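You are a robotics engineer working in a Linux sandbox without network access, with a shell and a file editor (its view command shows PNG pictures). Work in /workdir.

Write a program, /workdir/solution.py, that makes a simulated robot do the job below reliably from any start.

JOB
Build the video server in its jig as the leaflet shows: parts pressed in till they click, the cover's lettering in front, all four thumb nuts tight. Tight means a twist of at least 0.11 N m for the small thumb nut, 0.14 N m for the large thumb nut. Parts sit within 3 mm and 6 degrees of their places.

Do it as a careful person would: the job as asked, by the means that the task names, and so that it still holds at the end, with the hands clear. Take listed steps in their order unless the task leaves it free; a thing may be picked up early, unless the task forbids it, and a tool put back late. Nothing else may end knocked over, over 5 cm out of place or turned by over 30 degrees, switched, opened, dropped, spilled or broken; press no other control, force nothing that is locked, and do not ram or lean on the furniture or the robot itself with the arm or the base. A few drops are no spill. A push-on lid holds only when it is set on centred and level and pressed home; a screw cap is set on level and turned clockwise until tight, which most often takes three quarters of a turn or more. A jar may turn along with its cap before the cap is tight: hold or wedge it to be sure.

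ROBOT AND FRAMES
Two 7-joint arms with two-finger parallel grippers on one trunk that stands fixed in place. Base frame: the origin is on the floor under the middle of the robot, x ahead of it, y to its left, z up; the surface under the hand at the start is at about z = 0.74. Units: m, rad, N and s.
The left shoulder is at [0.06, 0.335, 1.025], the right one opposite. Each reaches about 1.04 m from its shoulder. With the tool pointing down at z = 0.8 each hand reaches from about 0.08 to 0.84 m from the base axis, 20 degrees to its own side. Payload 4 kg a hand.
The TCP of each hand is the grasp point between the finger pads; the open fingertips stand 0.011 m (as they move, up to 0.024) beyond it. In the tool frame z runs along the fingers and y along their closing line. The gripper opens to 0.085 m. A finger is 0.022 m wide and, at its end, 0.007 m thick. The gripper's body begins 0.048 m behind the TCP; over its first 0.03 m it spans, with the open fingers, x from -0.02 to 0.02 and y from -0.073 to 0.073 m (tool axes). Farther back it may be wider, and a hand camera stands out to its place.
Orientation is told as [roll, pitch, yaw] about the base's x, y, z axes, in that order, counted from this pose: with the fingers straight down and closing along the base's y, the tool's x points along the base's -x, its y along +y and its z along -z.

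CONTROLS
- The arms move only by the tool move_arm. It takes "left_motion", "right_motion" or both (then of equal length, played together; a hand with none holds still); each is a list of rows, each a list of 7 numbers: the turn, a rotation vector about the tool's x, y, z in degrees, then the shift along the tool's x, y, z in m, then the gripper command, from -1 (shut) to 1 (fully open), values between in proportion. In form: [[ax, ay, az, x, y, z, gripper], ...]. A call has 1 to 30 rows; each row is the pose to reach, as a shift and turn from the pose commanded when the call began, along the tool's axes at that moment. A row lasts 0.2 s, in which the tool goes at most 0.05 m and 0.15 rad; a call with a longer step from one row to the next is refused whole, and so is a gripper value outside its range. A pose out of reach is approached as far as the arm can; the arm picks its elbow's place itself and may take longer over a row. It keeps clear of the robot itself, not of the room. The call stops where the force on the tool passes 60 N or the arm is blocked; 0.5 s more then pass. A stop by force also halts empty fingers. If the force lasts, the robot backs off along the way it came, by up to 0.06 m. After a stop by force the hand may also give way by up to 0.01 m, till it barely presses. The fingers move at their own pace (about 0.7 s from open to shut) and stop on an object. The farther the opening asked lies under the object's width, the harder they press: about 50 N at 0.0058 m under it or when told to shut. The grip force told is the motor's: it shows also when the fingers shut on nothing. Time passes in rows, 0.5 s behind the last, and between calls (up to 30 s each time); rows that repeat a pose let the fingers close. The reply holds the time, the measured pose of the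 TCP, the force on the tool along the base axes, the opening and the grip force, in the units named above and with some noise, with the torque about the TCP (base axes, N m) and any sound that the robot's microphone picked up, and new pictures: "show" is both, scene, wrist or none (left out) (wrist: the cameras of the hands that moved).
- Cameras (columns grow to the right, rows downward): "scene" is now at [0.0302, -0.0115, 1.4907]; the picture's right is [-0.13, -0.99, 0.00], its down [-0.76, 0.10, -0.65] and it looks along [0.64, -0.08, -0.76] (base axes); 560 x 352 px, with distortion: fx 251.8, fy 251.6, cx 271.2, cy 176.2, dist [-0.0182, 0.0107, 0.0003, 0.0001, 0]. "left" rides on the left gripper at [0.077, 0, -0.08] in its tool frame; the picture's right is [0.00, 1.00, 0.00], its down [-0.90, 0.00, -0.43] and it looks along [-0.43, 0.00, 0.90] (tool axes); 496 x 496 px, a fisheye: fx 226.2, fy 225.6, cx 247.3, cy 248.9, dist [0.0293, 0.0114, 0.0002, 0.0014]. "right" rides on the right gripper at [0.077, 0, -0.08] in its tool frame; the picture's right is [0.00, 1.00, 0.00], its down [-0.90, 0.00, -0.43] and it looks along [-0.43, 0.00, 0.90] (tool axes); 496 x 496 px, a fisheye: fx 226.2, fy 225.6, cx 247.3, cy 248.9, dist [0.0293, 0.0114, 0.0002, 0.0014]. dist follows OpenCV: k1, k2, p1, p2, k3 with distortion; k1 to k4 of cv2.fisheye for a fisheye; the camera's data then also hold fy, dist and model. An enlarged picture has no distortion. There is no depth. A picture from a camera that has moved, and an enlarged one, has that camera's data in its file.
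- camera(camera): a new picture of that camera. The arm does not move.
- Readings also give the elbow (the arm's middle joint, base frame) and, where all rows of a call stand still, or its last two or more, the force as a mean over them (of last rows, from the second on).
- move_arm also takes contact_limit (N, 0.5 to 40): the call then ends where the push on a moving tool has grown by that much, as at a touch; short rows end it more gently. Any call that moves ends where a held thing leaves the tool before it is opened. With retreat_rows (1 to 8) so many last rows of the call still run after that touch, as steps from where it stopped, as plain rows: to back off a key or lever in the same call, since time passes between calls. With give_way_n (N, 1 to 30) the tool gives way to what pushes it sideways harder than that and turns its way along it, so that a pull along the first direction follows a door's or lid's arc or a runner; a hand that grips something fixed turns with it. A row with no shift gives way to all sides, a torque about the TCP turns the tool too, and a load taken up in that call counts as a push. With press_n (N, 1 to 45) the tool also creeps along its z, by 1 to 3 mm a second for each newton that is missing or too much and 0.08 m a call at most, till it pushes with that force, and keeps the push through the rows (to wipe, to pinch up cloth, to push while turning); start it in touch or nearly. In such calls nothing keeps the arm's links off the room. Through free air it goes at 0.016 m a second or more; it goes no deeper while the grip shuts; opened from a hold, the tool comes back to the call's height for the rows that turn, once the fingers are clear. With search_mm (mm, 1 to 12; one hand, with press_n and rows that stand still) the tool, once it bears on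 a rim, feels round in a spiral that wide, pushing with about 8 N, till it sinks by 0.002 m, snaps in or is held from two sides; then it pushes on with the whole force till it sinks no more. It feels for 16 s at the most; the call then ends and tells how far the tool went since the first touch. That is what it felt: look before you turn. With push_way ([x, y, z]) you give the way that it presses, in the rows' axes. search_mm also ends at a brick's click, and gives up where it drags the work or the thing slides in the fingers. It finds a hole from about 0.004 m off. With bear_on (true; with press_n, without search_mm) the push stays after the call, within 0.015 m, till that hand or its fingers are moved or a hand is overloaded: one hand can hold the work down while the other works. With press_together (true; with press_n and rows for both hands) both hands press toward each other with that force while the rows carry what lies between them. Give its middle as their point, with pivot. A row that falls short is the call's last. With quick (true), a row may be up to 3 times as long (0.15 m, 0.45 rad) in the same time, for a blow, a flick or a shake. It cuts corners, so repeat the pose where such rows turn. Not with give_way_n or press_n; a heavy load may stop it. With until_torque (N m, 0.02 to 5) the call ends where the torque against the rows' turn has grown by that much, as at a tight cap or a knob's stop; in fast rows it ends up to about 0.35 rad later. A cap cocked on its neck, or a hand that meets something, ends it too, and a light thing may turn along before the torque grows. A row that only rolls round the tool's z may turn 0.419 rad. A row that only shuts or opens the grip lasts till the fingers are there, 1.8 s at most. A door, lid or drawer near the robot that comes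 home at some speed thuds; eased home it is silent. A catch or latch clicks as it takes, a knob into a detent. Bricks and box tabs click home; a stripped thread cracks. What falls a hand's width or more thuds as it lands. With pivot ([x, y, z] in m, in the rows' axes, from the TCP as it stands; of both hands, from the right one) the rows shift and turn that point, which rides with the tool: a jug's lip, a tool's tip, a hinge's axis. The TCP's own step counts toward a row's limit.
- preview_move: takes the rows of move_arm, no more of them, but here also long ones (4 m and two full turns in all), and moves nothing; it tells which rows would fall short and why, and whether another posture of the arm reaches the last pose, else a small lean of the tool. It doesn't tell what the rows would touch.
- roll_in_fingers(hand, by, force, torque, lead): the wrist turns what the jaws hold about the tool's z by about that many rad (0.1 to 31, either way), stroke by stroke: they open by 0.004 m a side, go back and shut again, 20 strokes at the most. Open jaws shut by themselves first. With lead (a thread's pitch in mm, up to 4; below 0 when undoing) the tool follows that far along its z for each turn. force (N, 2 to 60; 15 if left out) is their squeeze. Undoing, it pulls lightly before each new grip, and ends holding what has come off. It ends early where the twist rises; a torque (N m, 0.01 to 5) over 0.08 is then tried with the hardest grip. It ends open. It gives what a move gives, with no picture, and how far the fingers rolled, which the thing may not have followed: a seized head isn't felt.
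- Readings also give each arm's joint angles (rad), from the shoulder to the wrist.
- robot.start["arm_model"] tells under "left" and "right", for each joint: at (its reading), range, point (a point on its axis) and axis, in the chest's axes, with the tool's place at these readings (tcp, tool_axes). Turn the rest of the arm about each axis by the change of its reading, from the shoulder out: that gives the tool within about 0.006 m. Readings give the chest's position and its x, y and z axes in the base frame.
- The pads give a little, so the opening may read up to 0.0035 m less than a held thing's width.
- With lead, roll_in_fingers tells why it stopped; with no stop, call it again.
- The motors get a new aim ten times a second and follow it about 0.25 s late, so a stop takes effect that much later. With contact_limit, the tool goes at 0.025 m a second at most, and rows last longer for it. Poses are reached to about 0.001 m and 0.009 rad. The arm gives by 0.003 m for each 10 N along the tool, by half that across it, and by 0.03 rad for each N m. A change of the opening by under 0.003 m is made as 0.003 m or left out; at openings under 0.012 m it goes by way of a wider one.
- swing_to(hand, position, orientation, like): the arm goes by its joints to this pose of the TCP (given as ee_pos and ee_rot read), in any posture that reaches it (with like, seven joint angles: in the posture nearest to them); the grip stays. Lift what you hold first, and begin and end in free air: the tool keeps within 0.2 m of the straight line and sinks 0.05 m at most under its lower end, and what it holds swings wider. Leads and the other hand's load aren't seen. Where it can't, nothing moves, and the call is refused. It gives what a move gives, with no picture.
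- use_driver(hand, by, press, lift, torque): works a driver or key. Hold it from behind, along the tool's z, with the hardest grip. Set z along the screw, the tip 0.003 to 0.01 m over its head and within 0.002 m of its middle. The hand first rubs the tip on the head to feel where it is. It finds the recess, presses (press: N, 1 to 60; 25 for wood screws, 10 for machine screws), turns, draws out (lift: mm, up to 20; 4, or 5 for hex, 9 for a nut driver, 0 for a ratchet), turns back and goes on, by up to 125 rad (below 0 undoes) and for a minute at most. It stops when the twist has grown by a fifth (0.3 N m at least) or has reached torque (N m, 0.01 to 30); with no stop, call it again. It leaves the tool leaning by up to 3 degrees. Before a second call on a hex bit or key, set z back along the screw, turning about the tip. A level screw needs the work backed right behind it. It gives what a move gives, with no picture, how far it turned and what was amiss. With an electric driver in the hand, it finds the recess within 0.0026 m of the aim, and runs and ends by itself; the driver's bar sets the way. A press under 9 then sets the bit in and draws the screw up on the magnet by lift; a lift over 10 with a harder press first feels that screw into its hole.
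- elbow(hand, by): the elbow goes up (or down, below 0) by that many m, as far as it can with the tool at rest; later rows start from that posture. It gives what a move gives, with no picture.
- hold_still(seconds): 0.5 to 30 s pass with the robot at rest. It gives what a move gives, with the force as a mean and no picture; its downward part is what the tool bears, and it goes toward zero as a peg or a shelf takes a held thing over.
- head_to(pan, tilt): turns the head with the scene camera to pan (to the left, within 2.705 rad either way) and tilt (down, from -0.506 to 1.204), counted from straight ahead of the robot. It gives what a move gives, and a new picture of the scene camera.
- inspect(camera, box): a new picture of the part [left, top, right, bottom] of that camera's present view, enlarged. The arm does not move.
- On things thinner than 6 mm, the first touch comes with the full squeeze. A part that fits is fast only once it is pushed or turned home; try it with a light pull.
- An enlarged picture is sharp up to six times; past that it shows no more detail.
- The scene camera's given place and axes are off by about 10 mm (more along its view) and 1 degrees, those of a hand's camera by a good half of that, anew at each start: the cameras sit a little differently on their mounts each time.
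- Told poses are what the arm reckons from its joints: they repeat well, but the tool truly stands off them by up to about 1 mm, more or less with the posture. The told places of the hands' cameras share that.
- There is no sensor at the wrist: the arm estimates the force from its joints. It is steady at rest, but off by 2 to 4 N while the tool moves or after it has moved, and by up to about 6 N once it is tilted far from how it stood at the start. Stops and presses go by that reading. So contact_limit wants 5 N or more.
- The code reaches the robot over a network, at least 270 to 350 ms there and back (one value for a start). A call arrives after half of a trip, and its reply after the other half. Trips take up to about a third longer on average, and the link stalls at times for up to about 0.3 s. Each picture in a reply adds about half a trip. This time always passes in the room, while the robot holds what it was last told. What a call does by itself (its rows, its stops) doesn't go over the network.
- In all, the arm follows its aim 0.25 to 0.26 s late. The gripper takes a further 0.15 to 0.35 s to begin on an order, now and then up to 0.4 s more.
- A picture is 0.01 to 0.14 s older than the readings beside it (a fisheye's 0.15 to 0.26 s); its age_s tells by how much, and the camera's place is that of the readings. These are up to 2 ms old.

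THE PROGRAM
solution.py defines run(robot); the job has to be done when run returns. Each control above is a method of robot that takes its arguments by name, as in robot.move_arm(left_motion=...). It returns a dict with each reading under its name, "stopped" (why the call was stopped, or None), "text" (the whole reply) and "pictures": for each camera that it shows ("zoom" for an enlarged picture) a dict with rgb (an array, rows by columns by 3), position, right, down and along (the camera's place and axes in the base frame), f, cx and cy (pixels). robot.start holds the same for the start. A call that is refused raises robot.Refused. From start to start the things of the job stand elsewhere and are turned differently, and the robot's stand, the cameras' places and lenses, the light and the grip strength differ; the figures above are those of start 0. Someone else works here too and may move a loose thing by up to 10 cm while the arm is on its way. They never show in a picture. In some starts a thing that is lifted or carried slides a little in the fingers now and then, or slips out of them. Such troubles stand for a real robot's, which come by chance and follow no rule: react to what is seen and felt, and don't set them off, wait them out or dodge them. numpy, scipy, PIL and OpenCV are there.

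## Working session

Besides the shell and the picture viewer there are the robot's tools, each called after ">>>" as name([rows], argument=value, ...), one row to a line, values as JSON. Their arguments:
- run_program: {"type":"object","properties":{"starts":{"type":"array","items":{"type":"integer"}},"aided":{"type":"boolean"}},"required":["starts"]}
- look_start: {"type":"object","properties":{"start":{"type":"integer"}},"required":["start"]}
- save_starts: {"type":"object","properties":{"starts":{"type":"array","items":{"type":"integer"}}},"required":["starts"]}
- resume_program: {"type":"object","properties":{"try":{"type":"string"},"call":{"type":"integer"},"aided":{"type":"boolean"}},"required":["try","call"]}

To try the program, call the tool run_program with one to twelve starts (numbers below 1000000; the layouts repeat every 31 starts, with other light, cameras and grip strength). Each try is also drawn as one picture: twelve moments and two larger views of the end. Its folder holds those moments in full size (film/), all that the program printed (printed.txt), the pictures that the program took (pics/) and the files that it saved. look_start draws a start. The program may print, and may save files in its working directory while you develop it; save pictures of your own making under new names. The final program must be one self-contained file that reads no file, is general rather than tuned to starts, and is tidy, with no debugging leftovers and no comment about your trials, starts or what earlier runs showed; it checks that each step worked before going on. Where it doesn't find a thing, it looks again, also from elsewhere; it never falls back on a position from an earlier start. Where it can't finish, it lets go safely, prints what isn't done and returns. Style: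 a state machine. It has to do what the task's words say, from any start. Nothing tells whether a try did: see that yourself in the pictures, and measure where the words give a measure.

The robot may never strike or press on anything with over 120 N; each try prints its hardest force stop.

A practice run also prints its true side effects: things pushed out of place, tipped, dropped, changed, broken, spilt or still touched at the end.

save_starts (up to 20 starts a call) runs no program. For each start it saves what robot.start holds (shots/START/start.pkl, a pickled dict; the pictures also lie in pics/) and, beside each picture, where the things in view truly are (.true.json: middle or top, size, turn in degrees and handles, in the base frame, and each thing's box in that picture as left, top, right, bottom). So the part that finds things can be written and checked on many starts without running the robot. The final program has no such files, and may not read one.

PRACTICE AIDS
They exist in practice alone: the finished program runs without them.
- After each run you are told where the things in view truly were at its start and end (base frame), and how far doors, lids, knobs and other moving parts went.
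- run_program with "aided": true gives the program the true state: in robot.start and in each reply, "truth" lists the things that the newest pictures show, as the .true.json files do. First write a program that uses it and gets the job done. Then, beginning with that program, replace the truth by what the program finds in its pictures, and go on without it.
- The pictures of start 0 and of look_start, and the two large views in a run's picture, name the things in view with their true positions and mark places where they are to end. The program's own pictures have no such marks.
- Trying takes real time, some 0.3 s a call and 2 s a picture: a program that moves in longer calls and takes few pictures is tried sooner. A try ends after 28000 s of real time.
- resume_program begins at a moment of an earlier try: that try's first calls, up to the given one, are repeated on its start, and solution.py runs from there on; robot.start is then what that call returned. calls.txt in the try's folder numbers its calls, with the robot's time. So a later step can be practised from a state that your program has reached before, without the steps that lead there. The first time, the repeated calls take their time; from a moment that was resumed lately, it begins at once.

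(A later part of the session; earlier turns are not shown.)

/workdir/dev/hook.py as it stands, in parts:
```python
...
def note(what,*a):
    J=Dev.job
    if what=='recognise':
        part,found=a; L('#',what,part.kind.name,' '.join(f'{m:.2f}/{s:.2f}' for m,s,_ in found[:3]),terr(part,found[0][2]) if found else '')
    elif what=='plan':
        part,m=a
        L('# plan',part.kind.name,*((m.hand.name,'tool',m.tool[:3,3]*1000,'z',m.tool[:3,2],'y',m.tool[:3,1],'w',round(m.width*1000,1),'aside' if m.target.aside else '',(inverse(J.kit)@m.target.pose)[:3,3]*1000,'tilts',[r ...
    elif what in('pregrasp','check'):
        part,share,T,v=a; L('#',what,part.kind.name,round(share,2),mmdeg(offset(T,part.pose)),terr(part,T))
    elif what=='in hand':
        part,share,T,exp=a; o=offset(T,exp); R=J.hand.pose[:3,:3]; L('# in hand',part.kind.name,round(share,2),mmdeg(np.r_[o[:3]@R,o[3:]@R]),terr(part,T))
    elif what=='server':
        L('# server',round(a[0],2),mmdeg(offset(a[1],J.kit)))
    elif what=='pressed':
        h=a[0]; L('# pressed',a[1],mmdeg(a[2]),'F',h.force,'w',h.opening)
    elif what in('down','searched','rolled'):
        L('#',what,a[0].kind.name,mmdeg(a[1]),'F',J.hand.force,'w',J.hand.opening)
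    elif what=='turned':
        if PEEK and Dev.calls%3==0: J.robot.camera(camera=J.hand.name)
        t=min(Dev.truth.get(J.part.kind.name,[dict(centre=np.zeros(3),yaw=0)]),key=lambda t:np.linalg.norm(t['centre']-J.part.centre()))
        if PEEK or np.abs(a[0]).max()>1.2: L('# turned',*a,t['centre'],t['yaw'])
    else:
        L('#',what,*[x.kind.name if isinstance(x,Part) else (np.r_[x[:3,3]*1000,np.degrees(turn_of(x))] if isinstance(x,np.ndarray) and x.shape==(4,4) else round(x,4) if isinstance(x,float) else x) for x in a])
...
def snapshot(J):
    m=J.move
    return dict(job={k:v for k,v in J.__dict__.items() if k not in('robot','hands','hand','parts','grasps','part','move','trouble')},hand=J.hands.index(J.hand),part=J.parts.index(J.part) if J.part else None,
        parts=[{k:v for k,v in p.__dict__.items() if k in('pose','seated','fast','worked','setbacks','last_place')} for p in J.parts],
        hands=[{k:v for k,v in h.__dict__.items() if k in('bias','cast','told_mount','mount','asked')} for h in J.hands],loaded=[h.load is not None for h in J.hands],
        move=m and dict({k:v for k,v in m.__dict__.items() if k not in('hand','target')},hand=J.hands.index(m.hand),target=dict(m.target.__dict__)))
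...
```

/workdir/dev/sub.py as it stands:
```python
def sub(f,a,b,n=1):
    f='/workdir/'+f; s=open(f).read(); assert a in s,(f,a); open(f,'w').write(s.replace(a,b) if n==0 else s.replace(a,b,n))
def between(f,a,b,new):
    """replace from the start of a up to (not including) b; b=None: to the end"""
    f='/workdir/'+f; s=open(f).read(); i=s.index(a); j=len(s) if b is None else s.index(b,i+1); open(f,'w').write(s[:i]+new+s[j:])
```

```bash
cd /workdir && cat dev/p.py
```

```text
exec(open('/workdir/dev/sub.py').read())
sub('d_parts',"thumb_nut('large thumb nut', 'steel', 18, 12)","thumb_nut('large thumb nut', 'steel', 18.6, 12)")
sub('f_find',"IN_JIG = (0.001, 0.001, 0.0005, 0.002, 0.002, 0.005)","IN_JIG = (0.001, 0.001, 1e-5, 1e-4, 1e-4, 0.005)")
# hand
sub('m_hand','''        self.asked = FULL_OPENING
        self.load, self.clicks = None, 0
''','''        self.asked, self.posture = FULL_OPENING, self.reading('joint angles')
        self.load, self.clicks = None, 0
''')
between('m_hand','    def push(self','    def set_opening','''    def swing(self, goal, like):
        """Goes to the goal by the joints, in the posture nearest to like."""
        orientation = Rotation.from_matrix(goal[:3, :3] @ TOOL_DOWN).as_euler('xyz')
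        self.call(self.robot.swing_to, hand=self.name, position=(goal[:3, 3] - self.bias).tolist(),
                  orientation=orientation.tolist(), like=list(like))

    def unwind(self):
        """Rises and swings back to rest, into the posture for which the reach is reckoned."""
        self.move(self.kinematics.within_reach(shifted(self.aim, max(0.0, self.rest[2, 3] - self.aim[2, 3]) * UP)))
        self.swing(self.rest, self.posture)

    def push(self, force, rows=5, **options):
        """Presses straight down. The aim leans toward the shoulder, since the arm gives the other way under load."""
        way = unit(0.2 * unit((self.kinematics.shoulder - self.aim[:3, 3]) * [1, 1, 0]) - UP)
        self.send([self.aim] * rows, press_n=force, push_way=(way @ self.aim[:3, :3]).tolist(), **options)

    def ease_off(self):
        """A press leaves the commanded pose deep in the work. This brings it back to where the tool stands."""
        try:
            self.swing(self.pose, self.reading('joint angles'))
        except self.robot.Refused:
            self.push(3, 12)

    def click_in(self, forces):
        """Presses harder and harder till something clicks or slides, then eases off. Returns whether it clicked."""
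        clicks, start = self.clicks, self.pose
        for force in forces:
            self.push(force)
            note('pressed', self, force, offset(self.pose, start))
            if self.clicks > clicks or (start - self.pose)[2, 3] > 7 * MM:
                break
        self.ease_off()
        note('pressed', self, 0, offset(self.pose, start))
        return self.clicks > clicks

    def stroke(self, start, angle, tight, wide):
        """Shuts the fingers at the start, rolls by the angle, opens them and rolls back."""
        rolls = [start @ spin(a) for a in np.linspace(0, angle, math.ceil(abs(angle) / 0.41) + 1)]
        self.send(rolls + rolls[::-1], [tight] * len(rolls) + [wide] * len(rolls))

''')
sub('m_hand','''        """An enlarged picture of the part of the camera's view in which these points lie."""
''','''        """An enlarged picture of the part of the camera's view in which these points lie."""
        self.call(self.robot.hold_still, seconds=0.5)
''')
sub('m_hand','''        tool = shifted(camera_pose(data) @ inverse(self.told_mount), self.bias)
''','''        tool = pose(self.pose[:3, 3], (camera_pose(data) @ inverse(self.told_mount))[:3, :3])
''')
# planner
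between('l_plan','class Grasps','    @staticmethod','''class Grasps:
    """The ways to hold one kind of part: poses of the tool in the part's frame, with their widths and costs.

    A thin part that stands loosely may be picked with the tool leaning: the fingers tip it over to themselves."""

    def __init__(self, kind):
        found = [entry for axis, block in kind.grips for entry in self._on(kind, axis, block.centre[0], block.half[0])]
        turned = kind.alike(np.eye(4))[:max(1, kind.turns // 2)]
        tools = [(T @ tool @ side, *rest) for tool, *rest in found for T in turned for side in (spin(0), spin(math.pi))]
        found = [(spot(0, 0, 4) @ spin(lean, ON_Y) @ spot(0, 0, -4) @ tool, tool, width, cost + 5 * abs(lean))
                 for tool, width, cost in tools for lean in ((0, -0.1, 0.1) if width < 4 * MM else (0,))]
        self.picks, self.tools, self.widths, self.costs = (np.array(column) for column in zip(*found))

''')
sub('l_plan',"yield tool, width, 2 * MM / spread + 3 * MM / bite + lever / 0.04","yield tool, width, 2 * MM / spread + 3 * MM / bite + lever / 0.04 + 2 * (half.min() < MM)")
sub('l_plan','''    def __init__(self, hand, tool, width, target):
        self.hand, self.tool, self.width, self.target = hand, tool, width, target
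        self.in_hand, self.share, self.setbacks = inverse(tool), 0.0, 0''','''    def __init__(self, hand, grasps, index, target):
        self.hand, self.pick, self.width, self.target = hand, grasps.picks[index], grasps.widths[index], target
        self.in_hand, self.share, self.setbacks = inverse(grasps.tools[index]), 0.0, 0''')
sub('l_plan',"strain(hand, source @ grasps.tools, 12 * MM, 0.8)","strain(hand, source @ grasps.picks, 12 * MM, 0.8)")
sub('l_plan','''            costs = picking[usable] + strain(hand, target.pose @ tools, target.rise, 0.95 if target.aside else 0.45)
            costs += target.cost + np.where(grasps.firm[usable] | target.aside, 0, np.inf)
''','''            placing = strain(hand, target.pose @ tools, target.rise, 0.95 if target.aside else 0.45)
            costs = picking[usable] + placing + target.cost
''')
between('l_plan','    def tightness','    return best','''    def tightness(tool, width, play):
        room = join([gripper(width), gripper(width + 2 * play)]).at(tool).clearance(scene, 8 * MM)
        return np.inf if room < 1.2 * MM else 1.2 * MM / room

    best, least, at_source = None, np.inf, {}
    for cost, index, hand, target in sorted(options, key=lambda option: option[0]):
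        if cost + 0.3 >= least:
            break
        if index not in at_source:
            pick = source @ grasps.picks[index]
            hidden = hidden_share(apply(pick, hand.mount[:3, 3]) + 0.025 * UP, source[None, :3, 3] + 0.01 * UP, scene)
            at_source[index] = tightness(pick, grasps.widths[index], 4 * MM) + 0.6 * hidden
        if cost + at_source[index] < least:
            cost += at_source[index] + tightness(target.pose @ grasps.tools[index], grasps.widths[index], 3 * MM)
            if cost < least:
                best, least = Move(hand, grasps, index, target), cost
''')
sub('l_plan',"for bite in (6 * MM, 3.4 * MM):","for bite in (7.5 * MM, 3.9 * MM):")
sub('l_plan',"clearance(scene, 3 * MM) > 0.5 * MM else 0","clearance(scene, 3 * MM) > 0.3 * MM else 0")
# job
sub('p_job','''        hand = self.hand
        scene, heights = (self.scene(self.part), CARRYING_HEIGHTS) if hand.load else (self.scene(), EMPTY_HEIGHTS)
        path = hand.route(goal, scene, self.kit[2, 3] + np.array(heights))
        if path is None:
            raise Trouble('there is no clear way for the hand')
        if not hand.follow(path):
            raise Trouble(f'the hand did not get through: {hand.reply["stopped"]}')
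''','''        """Moves the hand to the goal. If its wrist is bent backward, or a joint runs out, it unwinds on the way."""
        hand = self.hand
        scene, heights = (self.scene(self.part), CARRYING_HEIGHTS) if hand.load else (self.scene(), EMPTY_HEIGHTS)
        for unwind in (hand.reading('joint angles')[5] < 0 and not hand.load, True):
            if unwind:
                hand.unwind()
            path = hand.route(goal, scene, self.kit[2, 3] + np.array(heights))
            if path is None:
                raise Trouble('there is no clear way for the hand')
            if hand.follow(path):
                return
            if hand.reply['stopped']:
                break
        raise Trouble(f'the hand did not get through: {hand.reply["stopped"] or "out of reach"}')
''')
sub('p_job','''        """The level of the chassis as the fingertips feel it."""
        hand, floor = self.hand, 2 * CHASSIS.solid.half[0, 2]
''','''        """The level of the chassis as the fingertips feel it. After a touch they stand a little over its floor."""
        hand, floor = self.hand, 2 * CHASSIS.solid.half[0, 2] + 0.5 * MM
''')
sub('p_job','''            hand.move(hand.rest)
        reply''','''            hand.move(hand.rest)
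            hand.posture = hand.reading('joint angles')
        reply''')
sub('p_job',"scene, at = self.scene(part), part.pose @ move.tool","scene, at = self.scene(part), part.pose @ move.pick")
sub('p_job',"part.pose, at = T, T @ move.tool","part.pose, at = T, T @ move.pick")
between('p_job','    def insert(self','    def check(self','''    def insert(self):
        """Lowers the part into its guide, feeling round if it meets the rim, and presses it as the grip allows."""
        part, hand, target = self.part, self.hand, self.move.target
        home = self.lower(target.rise - HOVER)
        level = home[2, 3] - (THREAD if part.twist else 0.0)
        first = height = hand.pose[2, 3] - level
        guided = height < part.catch
        if not guided:
            hand.push(12, 3, search_mm=2.5 + 1.5 * min(1, self.move.setbacks + part.setbacks))
            note('searched', part, offset(hand.pose, home))
            height = hand.pose[2, 3] - level
            guided = height < part.catch + (MM if hand.reply['stopped'] or first - height > MM else 0.0)
            hand.ease_off()
        hold = min(45, hand.reading('grasp_force'))
        if part.clicks and height < part.catch + 2 * MM:
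            part.fast = hand.click_in([force for force in (14, 24, 34) if force < hold - 4] + [hold])
        elif not part.twist:
            part.fast = height < part.catch
        if not (guided or part.fast):
            raise Trouble(f'the {part.kind.name} does not go into its place')
        part.pose, part.worked = target.pose, False
        self.release(2.5 * MM, 25 * MM)
        return self.check

''')
between('p_job','    def screw(self','    def recover(self','''    def screw(self):
        """Runs the nut down with a light grip, then tightens it till the twist stops the fingers twice running."""
        part, hand = self.part, self.hand
        width, whole = 2 * part.kind.grips[0][1].half[0, 1], 2 * math.pi * THREAD / PITCH
        part.pose = pose(np.r_[part.pose[:2, 3], (self.kit @ part.seat)[2, 3]])
        start, angle = free_turn(hand, part.pose, part.kind, self.scene(part))
        note('stroke', start, angle)
        if angle < 0.8:
            raise Trouble(f'there is no room to turn the {part.kind.name}')
        hand.asked = width + 6 * MM
        self.go(shifted(start, 16 * MM * UP))
        self.straddle(start)
        if not part.worked:
            part.worked, count = True, math.ceil((whole - 3) / angle)
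            for _ in range(count):
                hand.stroke(start, (whole - 3) / count, width - 2.5 * MM, width + 6 * MM)
                note('turned', offset(hand.pose, start)[:3] * 1000, hand.force)
                if hand.reply['stopped']:
                    break
        stops = misses = 0
        for _ in range(math.ceil(whole / min(angle, 2.5))):
            hand.asked = width + 6 * MM
            self.straddle(shifted(start, -0.4 * MM * misses * UP))
            hand.call(self.robot.roll_in_fingers, hand=hand.name, by=min(angle, 2.5), lead=PITCH / MM,
                      torque=2 * part.twist)
            note('rolled', part, offset(hand.pose, start))
            stops, misses = (stops + 1) * ('twist' in str(hand.reply['stopped'])), misses + (hand.opening < width)
            part.fast = stops > 1 and hand.reply['fingers rolled'] < 0.9
            if part.fast or misses > 2 or stops > 3:
                break
        hand.move(shifted(hand.pose, 25 * MM * UP))
        if not part.fast:
            raise Trouble(f'the {part.kind.name} did not get tight')
        return self.check

''')
sub('p_job','''    def release(self, play, rise):''','''    def straddle(self, start):
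        """Brings the open fingers to both sides of a nut, from above unless they are there already."""
        hand = self.hand
        if hand.opening < hand.asked - 3 * MM or hand.pose[2, 3] > start[2, 3] + 4 * MM:
            hand.move(shifted(hand.pose, max(0.0, (start - hand.pose)[2, 3] + 12 * MM) * UP))
            hand.set_opening(hand.asked)
            hand.settle(shifted(start, 12 * MM * UP))
            if not hand.move(shifted(start, MM * UP), step=3 * MM, contact_limit=8):
                raise Trouble(f'the fingers met something beside the {self.part.kind.name}')
        hand.settle(start)

    def release(self, play, rise):''')
```

```bash
cd /workdir && cat > dev/sub.py <<'EOF'
def _path(f):
    return '/workdir/'+(f if '/' in f else f'src/{f}.py')
def sub(f,a,b,n=1):
    f=_path(f); s=open(f).read(); assert a in s,(f,a); open(f,'w').write(s.replace(a,b) if n==0 else s.replace(a,b,n))
def between(f,a,b,new):
    """replace from the start of a up to (not including) b; b=None: to the end"""
    f=_path(f); s=open(f).read(); i=s.index(a); j=len(s) if b is None else s.index(b,i+1); open(f,'w').write(s[:i]+new+s[j:])
EOF
diff -r src dev/src_027 && python dev/p.py && sed -i "s/m.tool\[:3,3\]\*1000,'z',m.tool\[:3,2\],'y',m.tool\[:3,1\]/m.pick[:3,3]*1000,'z',m.pick[:3,2],'y',m.pick[:3,1]/; s/-(T@m.tool)\[2,2\]/-(T@m.pick)[2,2]/; s/'told_mount','mount','asked')/'told_mount','mount','asked','posture')/" dev/hook.py; cat src/a_geom.py src/b_solid.py src/c_cam.py src/d_parts.py
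```

```text
"""Builds the video server in its jig, in the order of the leaflet.

Every part is a small solid model. The hand cameras find a part by its colours and
measure it by fitting the model's edges to enlarged pictures. Grasps are chosen from
a few per part by reach and clearance. A state machine takes each part through
find, grip, carry, seat and check, and goes back a state wherever a check fails.
"""
import functools
import math

import cv2
import numpy as np
from scipy.optimize import least_squares
from scipy.spatial.transform import Rotation

MM = 0.001
UP = np.array([0.0, 0.0, 1.0])
TOOL_DOWN = np.diag([-1.0, 1.0, -1.0])


# ---------------------------------------------------------------- poses

def unit(v):
    v = np.asarray(v, float)
    return v / (np.linalg.norm(v, axis=-1, keepdims=True) + 1e-20)


def turn(vector):
    return Rotation.from_rotvec(vector).as_matrix()


def turn_of(matrix):
    return Rotation.from_matrix(matrix[:3, :3]).as_rotvec()


def pose(position=(0, 0, 0), rotation=None):
    T = np.eye(4)
    T[:3, 3] = position
    if rotation is not None:
        T[:3, :3] = rotation
    return T


def spin(angle, axis=UP):
    return pose(rotation=turn(np.asarray(axis, float) * angle))


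def inverse(T):
    return pose(-T[:3, :3].T @ T[:3, 3], T[:3, :3].T)


def apply(T, points):
    return np.asarray(points, float) @ T[:3, :3].T + T[:3, 3]


def shifted(T, shift):
    """The pose moved along the base's axes."""
    return pose(T[:3, 3] + shift, T[:3, :3])


def nudged(T, step):
    """The pose shifted by step[:3] and turned about its own origin by step[3:], in base axes."""
    return pose(T[:3, 3] + step[:3], turn(step[3:]) @ T[:3, :3])


def offset(T, reference):
    """The step that nudged() needs to bring reference to T."""
    return np.r_[T[:3, 3] - reference[:3, 3], turn_of(T[:3, :3] @ reference[:3, :3].T)]


def gap(A, B):
    """Distance and angle between two poses."""
    step = offset(A, B)
    return np.linalg.norm(step[:3]), np.linalg.norm(step[3:])


def wrap(angle):
    return (angle + math.pi) % (2 * math.pi) - math.pi


def swing_between(a, b):
    """Rotation vector of the shortest turn from direction a to direction b."""
    axis = np.cross(a, b)
    return unit(axis + [1e-9, 0, 0]) * math.atan2(np.linalg.norm(axis), np.dot(a, b))


def tool_rotation(yaw, lean=(0, 0, 0)):
    return turn(lean) @ turn(UP * yaw) @ TOOL_DOWN


def yaw_and_lean(T):
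    lean = swing_between(-UP, T[:3, 2])
    flat = turn(-lean) @ T[:3, :3] @ TOOL_DOWN
    return math.atan2(flat[1, 0], flat[0, 0]), lean


# ---------------------------------------------------------------- solids

class Solid:
    """Boxes and upright cylinders, each with its own axes and a paint."""

    FIELDS = ('centre', 'half', 'axes', 'round', 'paint')

    def __init__(self, centre, half, axes, round, paint):
        self.centre, self.half, self.axes, self.round, self.paint = centre, half, axes, round, paint

    def __add__(self, other):
        return join([self, other])

    def __getitem__(self, chosen):
        return Solid(*(getattr(self, field)[chosen] for field in self.FIELDS))

    def __len__(self):
        return len(self.centre)

    def at(self, T):
        return Solid(apply(T, self.centre), self.half, T[:3, :3] @ self.axes, self.round, self.paint)

    def corners(self):
        signs = np.array([[x, y, z] for x in (-1, 1) for y in (-1, 1) for z in (-1, 1)])
        return (self.centre[:, None] + (signs * self.half[:, None]) @ self.axes.transpose(0, 2, 1)).reshape(-1, 3)

    def extent(self, normals):
        """How far each piece reaches from its centre along each of its own row of normals."""
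        reach = np.abs(normals @ self.axes) * self.half[:, None]
        flat = np.where(self.round[:, None], np.hypot(reach[..., 0], reach[..., 1]), reach[..., 0] + reach[..., 1])
        return flat + reach[..., 2]

    def clearance(self, other, enough=0.03):
        """The least distance to the other solid, by separating axes; below 0 where they overlap."""
        mine, theirs = (np.einsum('mij,mj->mi', np.abs(s.axes), s.half) for s in (self, other))
        close = np.abs(self.centre[:, None] - other.centre) < mine[:, None] + theirs + enough
        first, second = np.nonzero(close.all(2))
        if not len(first):
            return enough
        a, b = self[first], other[second]
        apart = (b.centre - a.centre)[:, None]
        axes_a, axes_b = a.axes.transpose(0, 2, 1), b.axes.transpose(0, 2, 1)
        crossed = np.cross(axes_a[:, :, None], axes_b[:, None]).reshape(-1, 9, 3)
        normals = unit(np.concatenate([axes_a, axes_b, crossed, apart, apart * [1, 1, 0]], 1) + 1e-7)
        spaces = np.abs((normals * apart).sum(2)) - a.extent(normals) - b.extent(normals)
        return min(enough, spaces.max(1).min())

    def cast(self, origin, rays):
        """For each ray the distance to the first piece, that piece (-1 for none) and its normal."""
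        depth, piece, normal = np.full(len(rays), np.inf), np.full(len(rays), -1), np.zeros((len(rays), 3))
        toward = self.centre - origin
        miss = np.square(toward).sum(1) - np.square(rays @ toward.T)
        ray, hit = np.nonzero(miss < np.square(self.half).sum(1))
        start = np.einsum('mi,mij->mj', -toward, self.axes)[hit]
        way = np.einsum('ni,nij->nj', rays[ray], self.axes[hit]) + 1e-12
        half, is_round = self.half[hit], self.round[hit]
        enter, leave = (-np.sign(way) * half - start) / way, (np.sign(way) * half - start) / way
        a, b = np.square(way[:, :2]).sum(1), (way[:, :2] * start[:, :2]).sum(1)
        room = b ** 2 - a * (np.square(start[:, :2]).sum(1) - half[:, 0] ** 2)
        root = np.sqrt(np.maximum(room, 0))
        enter[is_round, :2] = ((-b - root) / a)[is_round, None]
        leave[is_round, :2] = ((-b + root) / a)[is_round, None]
        first = enter.max(1)
        met = np.nonzero((first < leave.min(1)) & (first > 0))[0]
        met = met[np.argsort(-first[met])]
        face = enter[met].argmax(1)
        local = -np.sign(way[met]) * np.eye(3)[face]
        curved = is_round[met] & (face < 2)
        local[curved] = unit((start[met] + first[met, None] * way[met]) * [1, 1, 0])[curved]
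        depth[ray[met]], piece[ray[met]] = first[met], hit[met]
        normal[ray[met]] = np.einsum('nij,nj->ni', self.axes[hit[met]], local)
        return depth, piece, normal

    def edges(self, eye, spacing):
        """Points along the edges and outlines, with their directions and their pieces."""
        points, ways, owners = [], [], []
        for index, (centre, half, axes) in enumerate(zip(self.centre, self.half, self.axes)):
            local, lines = (eye - centre) @ axes, []
            facing = np.abs(local) > half
            if self.round[index]:
                angles = np.linspace(0, 2 * math.pi, max(12, int(6.3 * half[0] / spacing)), endpoint=False)
                ring = np.stack([np.cos(angles), np.sin(angles), 0 * angles], 1)
                for end in (1, -1) if half[2] > 0.2 * MM else (np.sign(local[2]),):
                    lines.append((ring * half + end * half * UP, np.cross(UP, ring)))
                away = max(math.hypot(local[0], local[1]), half[0])
                for angle in math.atan2(local[1], local[0]) + np.array([-1, 1]) * math.acos(half[0] / away):
                    lines.append(_line(half * [math.cos(angle), math.sin(angle), 0], 2, half[2], spacing))
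            else:
                for along, (a, b) in enumerate(((1, 2), (0, 2), (0, 1))):
                    for side_a, side_b in ((1, 1), (1, -1), (-1, 1), (-1, -1)):
                        faces = [k for k, side in ((a, side_a), (b, side_b)) if facing[k] and local[k] * side > 0]
                        if any(half[a + b - k] > 0.2 * MM for k in faces):
                            middle = np.zeros(3)
                            middle[[a, b]] = side_a * half[a], side_b * half[b]
                            lines.append(_line(middle, along, half[along], spacing))
            for where, way in lines:
                points.append(centre + where @ axes.T)
                ways.append(way @ axes.T)
                owners.append(np.full(len(where), index))
        return np.concatenate(points), np.concatenate(ways), np.concatenate(owners)


def _line(middle, along, half, spacing):
    count = int(2 * half / spacing + 0.4)
    way = np.tile(np.eye(3)[along], (count, 1))
    return middle + way * ((np.arange(count) + 0.5) / max(count, 1) * 2 - 1)[:, None] * half, way


def join(solids):
    solids = list(solids)
    return Solid(*(np.concatenate([getattr(s, field) for s in solids]) for field in Solid.FIELDS))


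def box(paint, x, y, size_x, size_y, bottom, top, is_round=False):
    """All measures of the models are in mm."""
    return Solid(np.array([[x, y, (bottom + top) / 2]]) * MM, np.array([[size_x, size_y, top - bottom]]) * MM / 2,
                 np.eye(3)[None], np.array([is_round]), np.array([paint], dtype='U8'))


def rod(paint, x, y, diameter, bottom, top):
    return box(paint, x, y, diameter, diameter, bottom, top, True)


def frame(paint, x, y, size_x, size_y, wall, bottom, top):
    """Four walls round an opening of this size."""
    return join([box(paint, x + s * (size_x + wall) / 2, y, wall, size_y + 2 * wall, bottom, top) for s in (-1, 1)]
                + [box(paint, x, y + s * (size_y + wall) / 2, size_x, wall, bottom, top) for s in (-1, 1)])


# ---------------------------------------------------------------- pictures

def camera_pose(data):
    axes = np.array([data['right'], data['down'], data['along']], float).T
    return pose(data['position'], Rotation.from_matrix(axes).as_matrix())


class View:
    """An enlarged picture, which is a pinhole view, with the hand as it stood."""

    def __init__(self, data, told, tool=None, hand=None, cast=1.0):
        self.rgb = np.asarray(data['rgb'])
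        self.f, self.centre = data['f'], np.array([data['cx'], data['cy']], float)
        self.pose, self.told, self.tool, self.hand, self.cast = told, told, tool, hand, cast
        self.size = np.array(self.rgb.shape[1::-1])
        self._smoothed = {}

    def smooth(self, width):
        width = round(width * 2 + 0.4) / 2
        if width not in self._smoothed:
            self._smoothed[width] = cv2.GaussianBlur(self.rgb.astype(np.float32), (0, 0), width)
        return self._smoothed[width]

    def project(self, points):
        local = (np.asarray(points) - self.pose[:3, 3]) @ self.pose[:3, :3]
        return self.centre + self.f * local[..., :2] / np.maximum(local[..., 2:], 1e-3)

    def rays(self, pixels):
        flat = (np.asarray(pixels, float) - self.centre) / self.f
        return unit(np.concatenate([flat, np.ones_like(flat[..., :1])], -1) @ self.pose[:3, :3].T)

    def on_level(self, pixels, z):
        rays = self.rays(pixels)
        return self.pose[:3, 3] + rays * (z - self.pose[2, 3]) / np.minimum(rays[..., 2:], -0.02)

    def holds(self, pixels, border=2):
        return np.all((pixels >= border) & (pixels <= self.size - 1 - border), axis=-1)



# ---------------------------------------------------------------- the kit and the gripper

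def spot(x, y, z):
    return pose(np.array([x, y, z]) * MM)


def both(make):
    return make(1) + make(-1)


class Kind:
    """A kind of part, modelled as it stands in the server, with the origin under its middle.

    turns: in how many ways round it fits. grips: boxes with the axis along which the jaws may close on them.
    rests: the part's own directions that may point up when it lies loose.
    """

    def __init__(self, name, solid, turns=1, grips=(), rests=((0, 0, 1),)):
        self.name, self.solid, self.turns, self.grips = name, solid, turns, grips
        self.rests = np.array(rests, float)
        corners = solid.corners()
        self.middle = (corners.min(0) + corners.max(0)) / 2
        self.size = np.ptp(corners, axis=0)
        self.radius = np.linalg.norm(self.size) / 2

    def alike(self, T):
        """The poses that count the same as T."""
        return [T @ spin(2 * math.pi * k / self.turns) for k in range(self.turns)]

    def habit(self, T):
        """How much likelier than others this way to lie is: the first of the rests is the usual one."""
        return 0.12 * (abs(T[2, :3] @ self.rests[0]) if self.rests[0, 2] == 0 else max(T[2, 2], 0)) ** 4

    def apart(self, A, B):
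        """Distance and angle between two poses of the part."""
        return min((gap(T @ pose(self.middle), B @ pose(self.middle)) for T in self.alike(A)), key=lambda g: g[1])


def grip(axis, *measures):
    return axis, box('plain', *measures)


ON_X, ON_Y, UPRIGHT, UPSIDE_DOWN = (1, 0, 0), (0, 1, 0), (0, 0, 1), (0, 0, -1)
STUDS = ((-32, 70), (32, -6))
POSTS = ((0, 100), (0, -100))
STANDOFFS = ((-42, 25), (-38, -10), (-8, -8), (-4, 35), (8, 76), (38, 80)) + STUDS
CHIPS = ((-44, 48, 6, 8), (-18, 48, 6, 6), (-32, 0, 4, 14), (-8, -31, 14, 6), (26, -24, 8, 8), (26, -6, 6, 10),
         (26, 12, 6, 12), (44, -52, 6, 6))
CORNERS = ((16, 16), (16, -16), (-16, 16), (-16, -16))

CHASSIS = Kind('chassis', join(
    [box('plain', 0, 0, 120, 220, 0, 3.3), frame('steel', 0, 0, 108.6, 208.4, 2.4, 3, 9),
     frame('cream', 0, 0, 123, 223, 4.35, 0, 2.8), box('plain', 0, -35, 60, 2, 3, 9), box('plain', 0, -91, 60, 2, 3, 9)]
    + [rod('brass', x, y, 9.5, 3, 10) for x, y in STANDOFFS] + [rod('steel', x, y, 5, 10, 21) for x, y in STUDS]
    + [rod('steel', x, y, 7.25, 3, 86.2) + rod('steel', x, y, 5, 86.2, 96.6) for x, y in POSTS]))

BOARD = Kind('main board', join(
    [box('green', 0, 0, 100, 114, 0, 1.6), frame('black', -42, -14, 3.4, 68.7, 2.5, 1.6, 8.1),
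     frame('cream', -8, -43, 36.7, 6.6, 2.5, 1.6, 8.2), frame('white', 8, 41, 29, 17, 2.5, 1.6, 6.5),
     frame('black', -4, 0, 41, 41, 2.5, 1.6, 8), box('steel', -4, 0, 27.7, 27.7, 1.6, 3.5),
     box('steel', 42, 18, 15.6, 63.7, 1.6, 15.7)]
    + [rod('brass', x, y - 35, 10, 1.6, 1.65) + rod('hole', x, y - 35, 5.5, 1.6, 1.7) for x, y in STUDS]
    + [box('black', *chip, 1.6, 2.4) for chip in CHIPS]),
    grips=[grip(axis, 42, 18, 16, 64, 1.6, 15.6) for axis in (0, 1)]
    + [grip(axis, -4, 0, 46, 46, 1.6, 8) for axis in (0, 1)])


def thumb_nut(name, paint, width, height):
    solid = join([rod(paint, 0, 0, width + 0.85, 2.5, height - 0.6), rod(paint, 0, 0, width - 0.55, height - 0.6, height),
                  rod(paint, 0, 0, 10, 0, 2.5), rod('hole', 0, 0, 5, -0.05, height + 0.05)])
    return Kind(name, solid, turns=12, grips=[grip(1, 0, 0, 6, width, 2.5, height)], rests=[UPRIGHT, UPSIDE_DOWN, ON_X])


SMALL_NUT, LARGE_NUT = thumb_nut('small thumb nut', 'brass', 15, 11), thumb_nut('large thumb nut', 'steel', 18.6, 12)

POWER = Kind('power block', join([box('yellow', 0, 0, 32, 20, 6, 26), box('black', 0, 0, 28, 16, 0, 6),
                                  both(lambda s: box('black', 9 * s, 0, 1.2, 20.1, 6, 26.05))]),
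             turns=2, grips=[grip(axis, 0, 0, 32, 20, 6, 26) for axis in (0, 1)],
             rests=[ON_Y, UPRIGHT, ON_X, UPSIDE_DOWN])

CARD = Kind('network card', join([box('blue', 0, 0, 44, 1.7, 8, 40), box('black', 0, 0, 36, 5.8, 0, 8),
                                  box('black', 0, 0, 33.8, 10, 20.1, 36.9)]
                                 + [box('black', x, 0, 6, 3.8, 11, 16) for x in (-12, 0, 12)]),
            turns=2, grips=[grip(1, 0, 0, 34, 10, 20, 37), grip(0, 0, 0, 44, 1.7, 8, 40)], rests=[ON_Y, UPRIGHT])

MEMORY = Kind('memory module', join([box('green', 0, 0, 1.2, 68, 0, 30)]
                                    + [box('black', 0, y, 3.1, 12, 9, 26.5) for y in (-24, -8, 8, 24)]),
              turns=2, grips=[grip(0, 0, 0, 3, 60, 9, 27), grip(1, 0, 0, 1.2, 68, 0, 30)], rests=[UPRIGHT, ON_X])

SINK = Kind('heat sink', join([box('steel', 0, 0, 40, 40, 0, 20)]
                              + [box('hole', 0, y, 40.1, 1.6, 3.4, 20.05) for y in np.linspace(-17.6, 17.6, 12)]
                              + [rod('steel', x, y, 3.4, 20, 25) for x, y in CORNERS]),
            turns=2, grips=[grip(axis, 0, 0, 40, 40, 0, 20) for axis in (0, 1)], rests=[UPRIGHT, ON_X, ON_Y])

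FAN = Kind('cooling fan', join([box('black', 0, 0, 40, 40, 0, 10), rod('hole', 0, 0, 35, 10, 10.05),
                                rod('cream', 0, 0, 12, 10, 10.1)]
                               + [rod('hole', x, y, 4.5, -0.05, 10.05) for x, y in CORNERS]),
           turns=4, grips=[grip(1, 0, 0, 40, 40, 0, 10)], rests=[UPRIGHT, UPSIDE_DOWN, ON_X])

CAGE = Kind('disk cage', join([box('teal', 0, 0, 107, 51.7, 0, 4), box('teal', 0, 0, 107, 14.2, 4, 30),
                               both(lambda s: box('teal', 0, 24.35 * s, 107, 3, 4, 30)),
                               both(lambda s: box('teal', 51.9 * s, 0, 3.2, 51.7, 4, 30))]),
            turns=2, grips=[grip(1, 0, 0, 107, 52, 0, 30)], rests=[UPRIGHT, ON_Y])

DISK = Kind('small disk', box('steel', 0, 0, 100, 15, 0, 70) + box('black', 0, 0, 60, 15, 70, 70.1),
            turns=2, grips=[grip(1, 0, 0, 100, 15, 0, 70), grip(2, 0, 0, 100, 15, 0, 70)], rests=[UPRIGHT, ON_Y])

COVER = Kind('server cover', join(
    [box('black', 0, 0, 120, 220, 0, 86), box('black', 0, 0, 14.5, 82, 103, 112.5),
     both(lambda s: box('black', 0, 33 * s, 10, 8, 86, 103) + rod('hole', 0, 100 * s, 6.6, 86, 86.05))]
    + [box('hole', x, y, 26, 2.2, 86, 86.05) for x in (-31, 31) for y in range(11, 66, 6)]),
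    grips=[grip(0, 0, 0, 14, 80, 103, 113)])

MAT = box('mat', 75, 0, 310, 740, -8, 0)
TABLE = box('table', 75, 0, 1200, 2000, -50, -8)
LEAFLET = box('print', 0, 0, 10, 520, 0, 335).at(spot(245, 0, -10) @ spin(0.62, ON_Y))
HOLDERS = join([frame('cream', 55, 180, 5, 71, 2.4, 0, 9), frame('cream', 43.5, 260, 37.3, 6.6, 3, 0, 7)]
               + [frame('cream', 155, y, 103.4, 18.6, 2.4, 0, 7) for y in (-260, -320)]
               + [box('cream', 150, y, 80, 6, 0, 10) for y in (5, 55)])
FIXTURES = join([TABLE, MAT, LEAFLET, HOLDERS])


def link(start, end, thickness, width):
    """A bar of the gripper's linkage, between two points (y, z) of the tool's frame."""
    (y0, z0), (y1, z1) = start, end
    length = math.hypot(y1 - y0, z1 - z0)
    bar = box('hand', 0, 0, width, thickness, -0.4 * thickness, length + 0.4 * thickness)
    return bar.at(spot(0, y0, z0) @ spin(math.atan2(y0 - y1, z1 - z0), ON_X))


def tip_depth(opening):
    """How far the fingertips stand beyond the TCP."""
    return 11 * MM + 0.93 * (math.sqrt(57.15 ** 2 - (opening / MM / 2 - 4.7) ** 2) - 42.86) * MM


GRIPPER_BODY = join([box('hand', 0, 0, 40, 50, -62, -48), box('hand', 0, 0, 42, 84, -90, -62),
                     rod('hand', 0, 0, 78, -125, -88), box('hand', -43, 0, 26, 40, -125, -78),
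                     box('hand', 85, 0, 40, 44, -125, -88), box('hand', 62, 0, 50, 92, -180, -122),
                     rod('hand', 0, 0, 96, -340, -125)])


@functools.lru_cache(maxsize=256)
def gripper(opening):
    """The hand in the tool's frame."""
    side, tip = opening / MM / 2, tip_depth(opening) / MM
    pivot, joint = (side + 8.5, tip - 43), (side + 25.5, tip - 49.5)
    crank = np.interp(side, [0, 22, 42.5], [57, 63, 63.5]), np.interp(side, [0, 22, 42.5], [-63, -74, -86])
    finger = join([box('hand', 0, side + 3.5, 22, 7, tip - 37.5, tip),
                   box('hand', 0, side + 10, 14, 7, tip - 45, tip - 6.5), link(pivot, joint, 13, 27),
                   link((13.2, -77), pivot, 12.5, 37), link(joint, crank, 13, 27), link((31, -83), crank, 14, 12)])
    return join([finger, finger.at(spin(math.pi)), GRIPPER_BODY])
```

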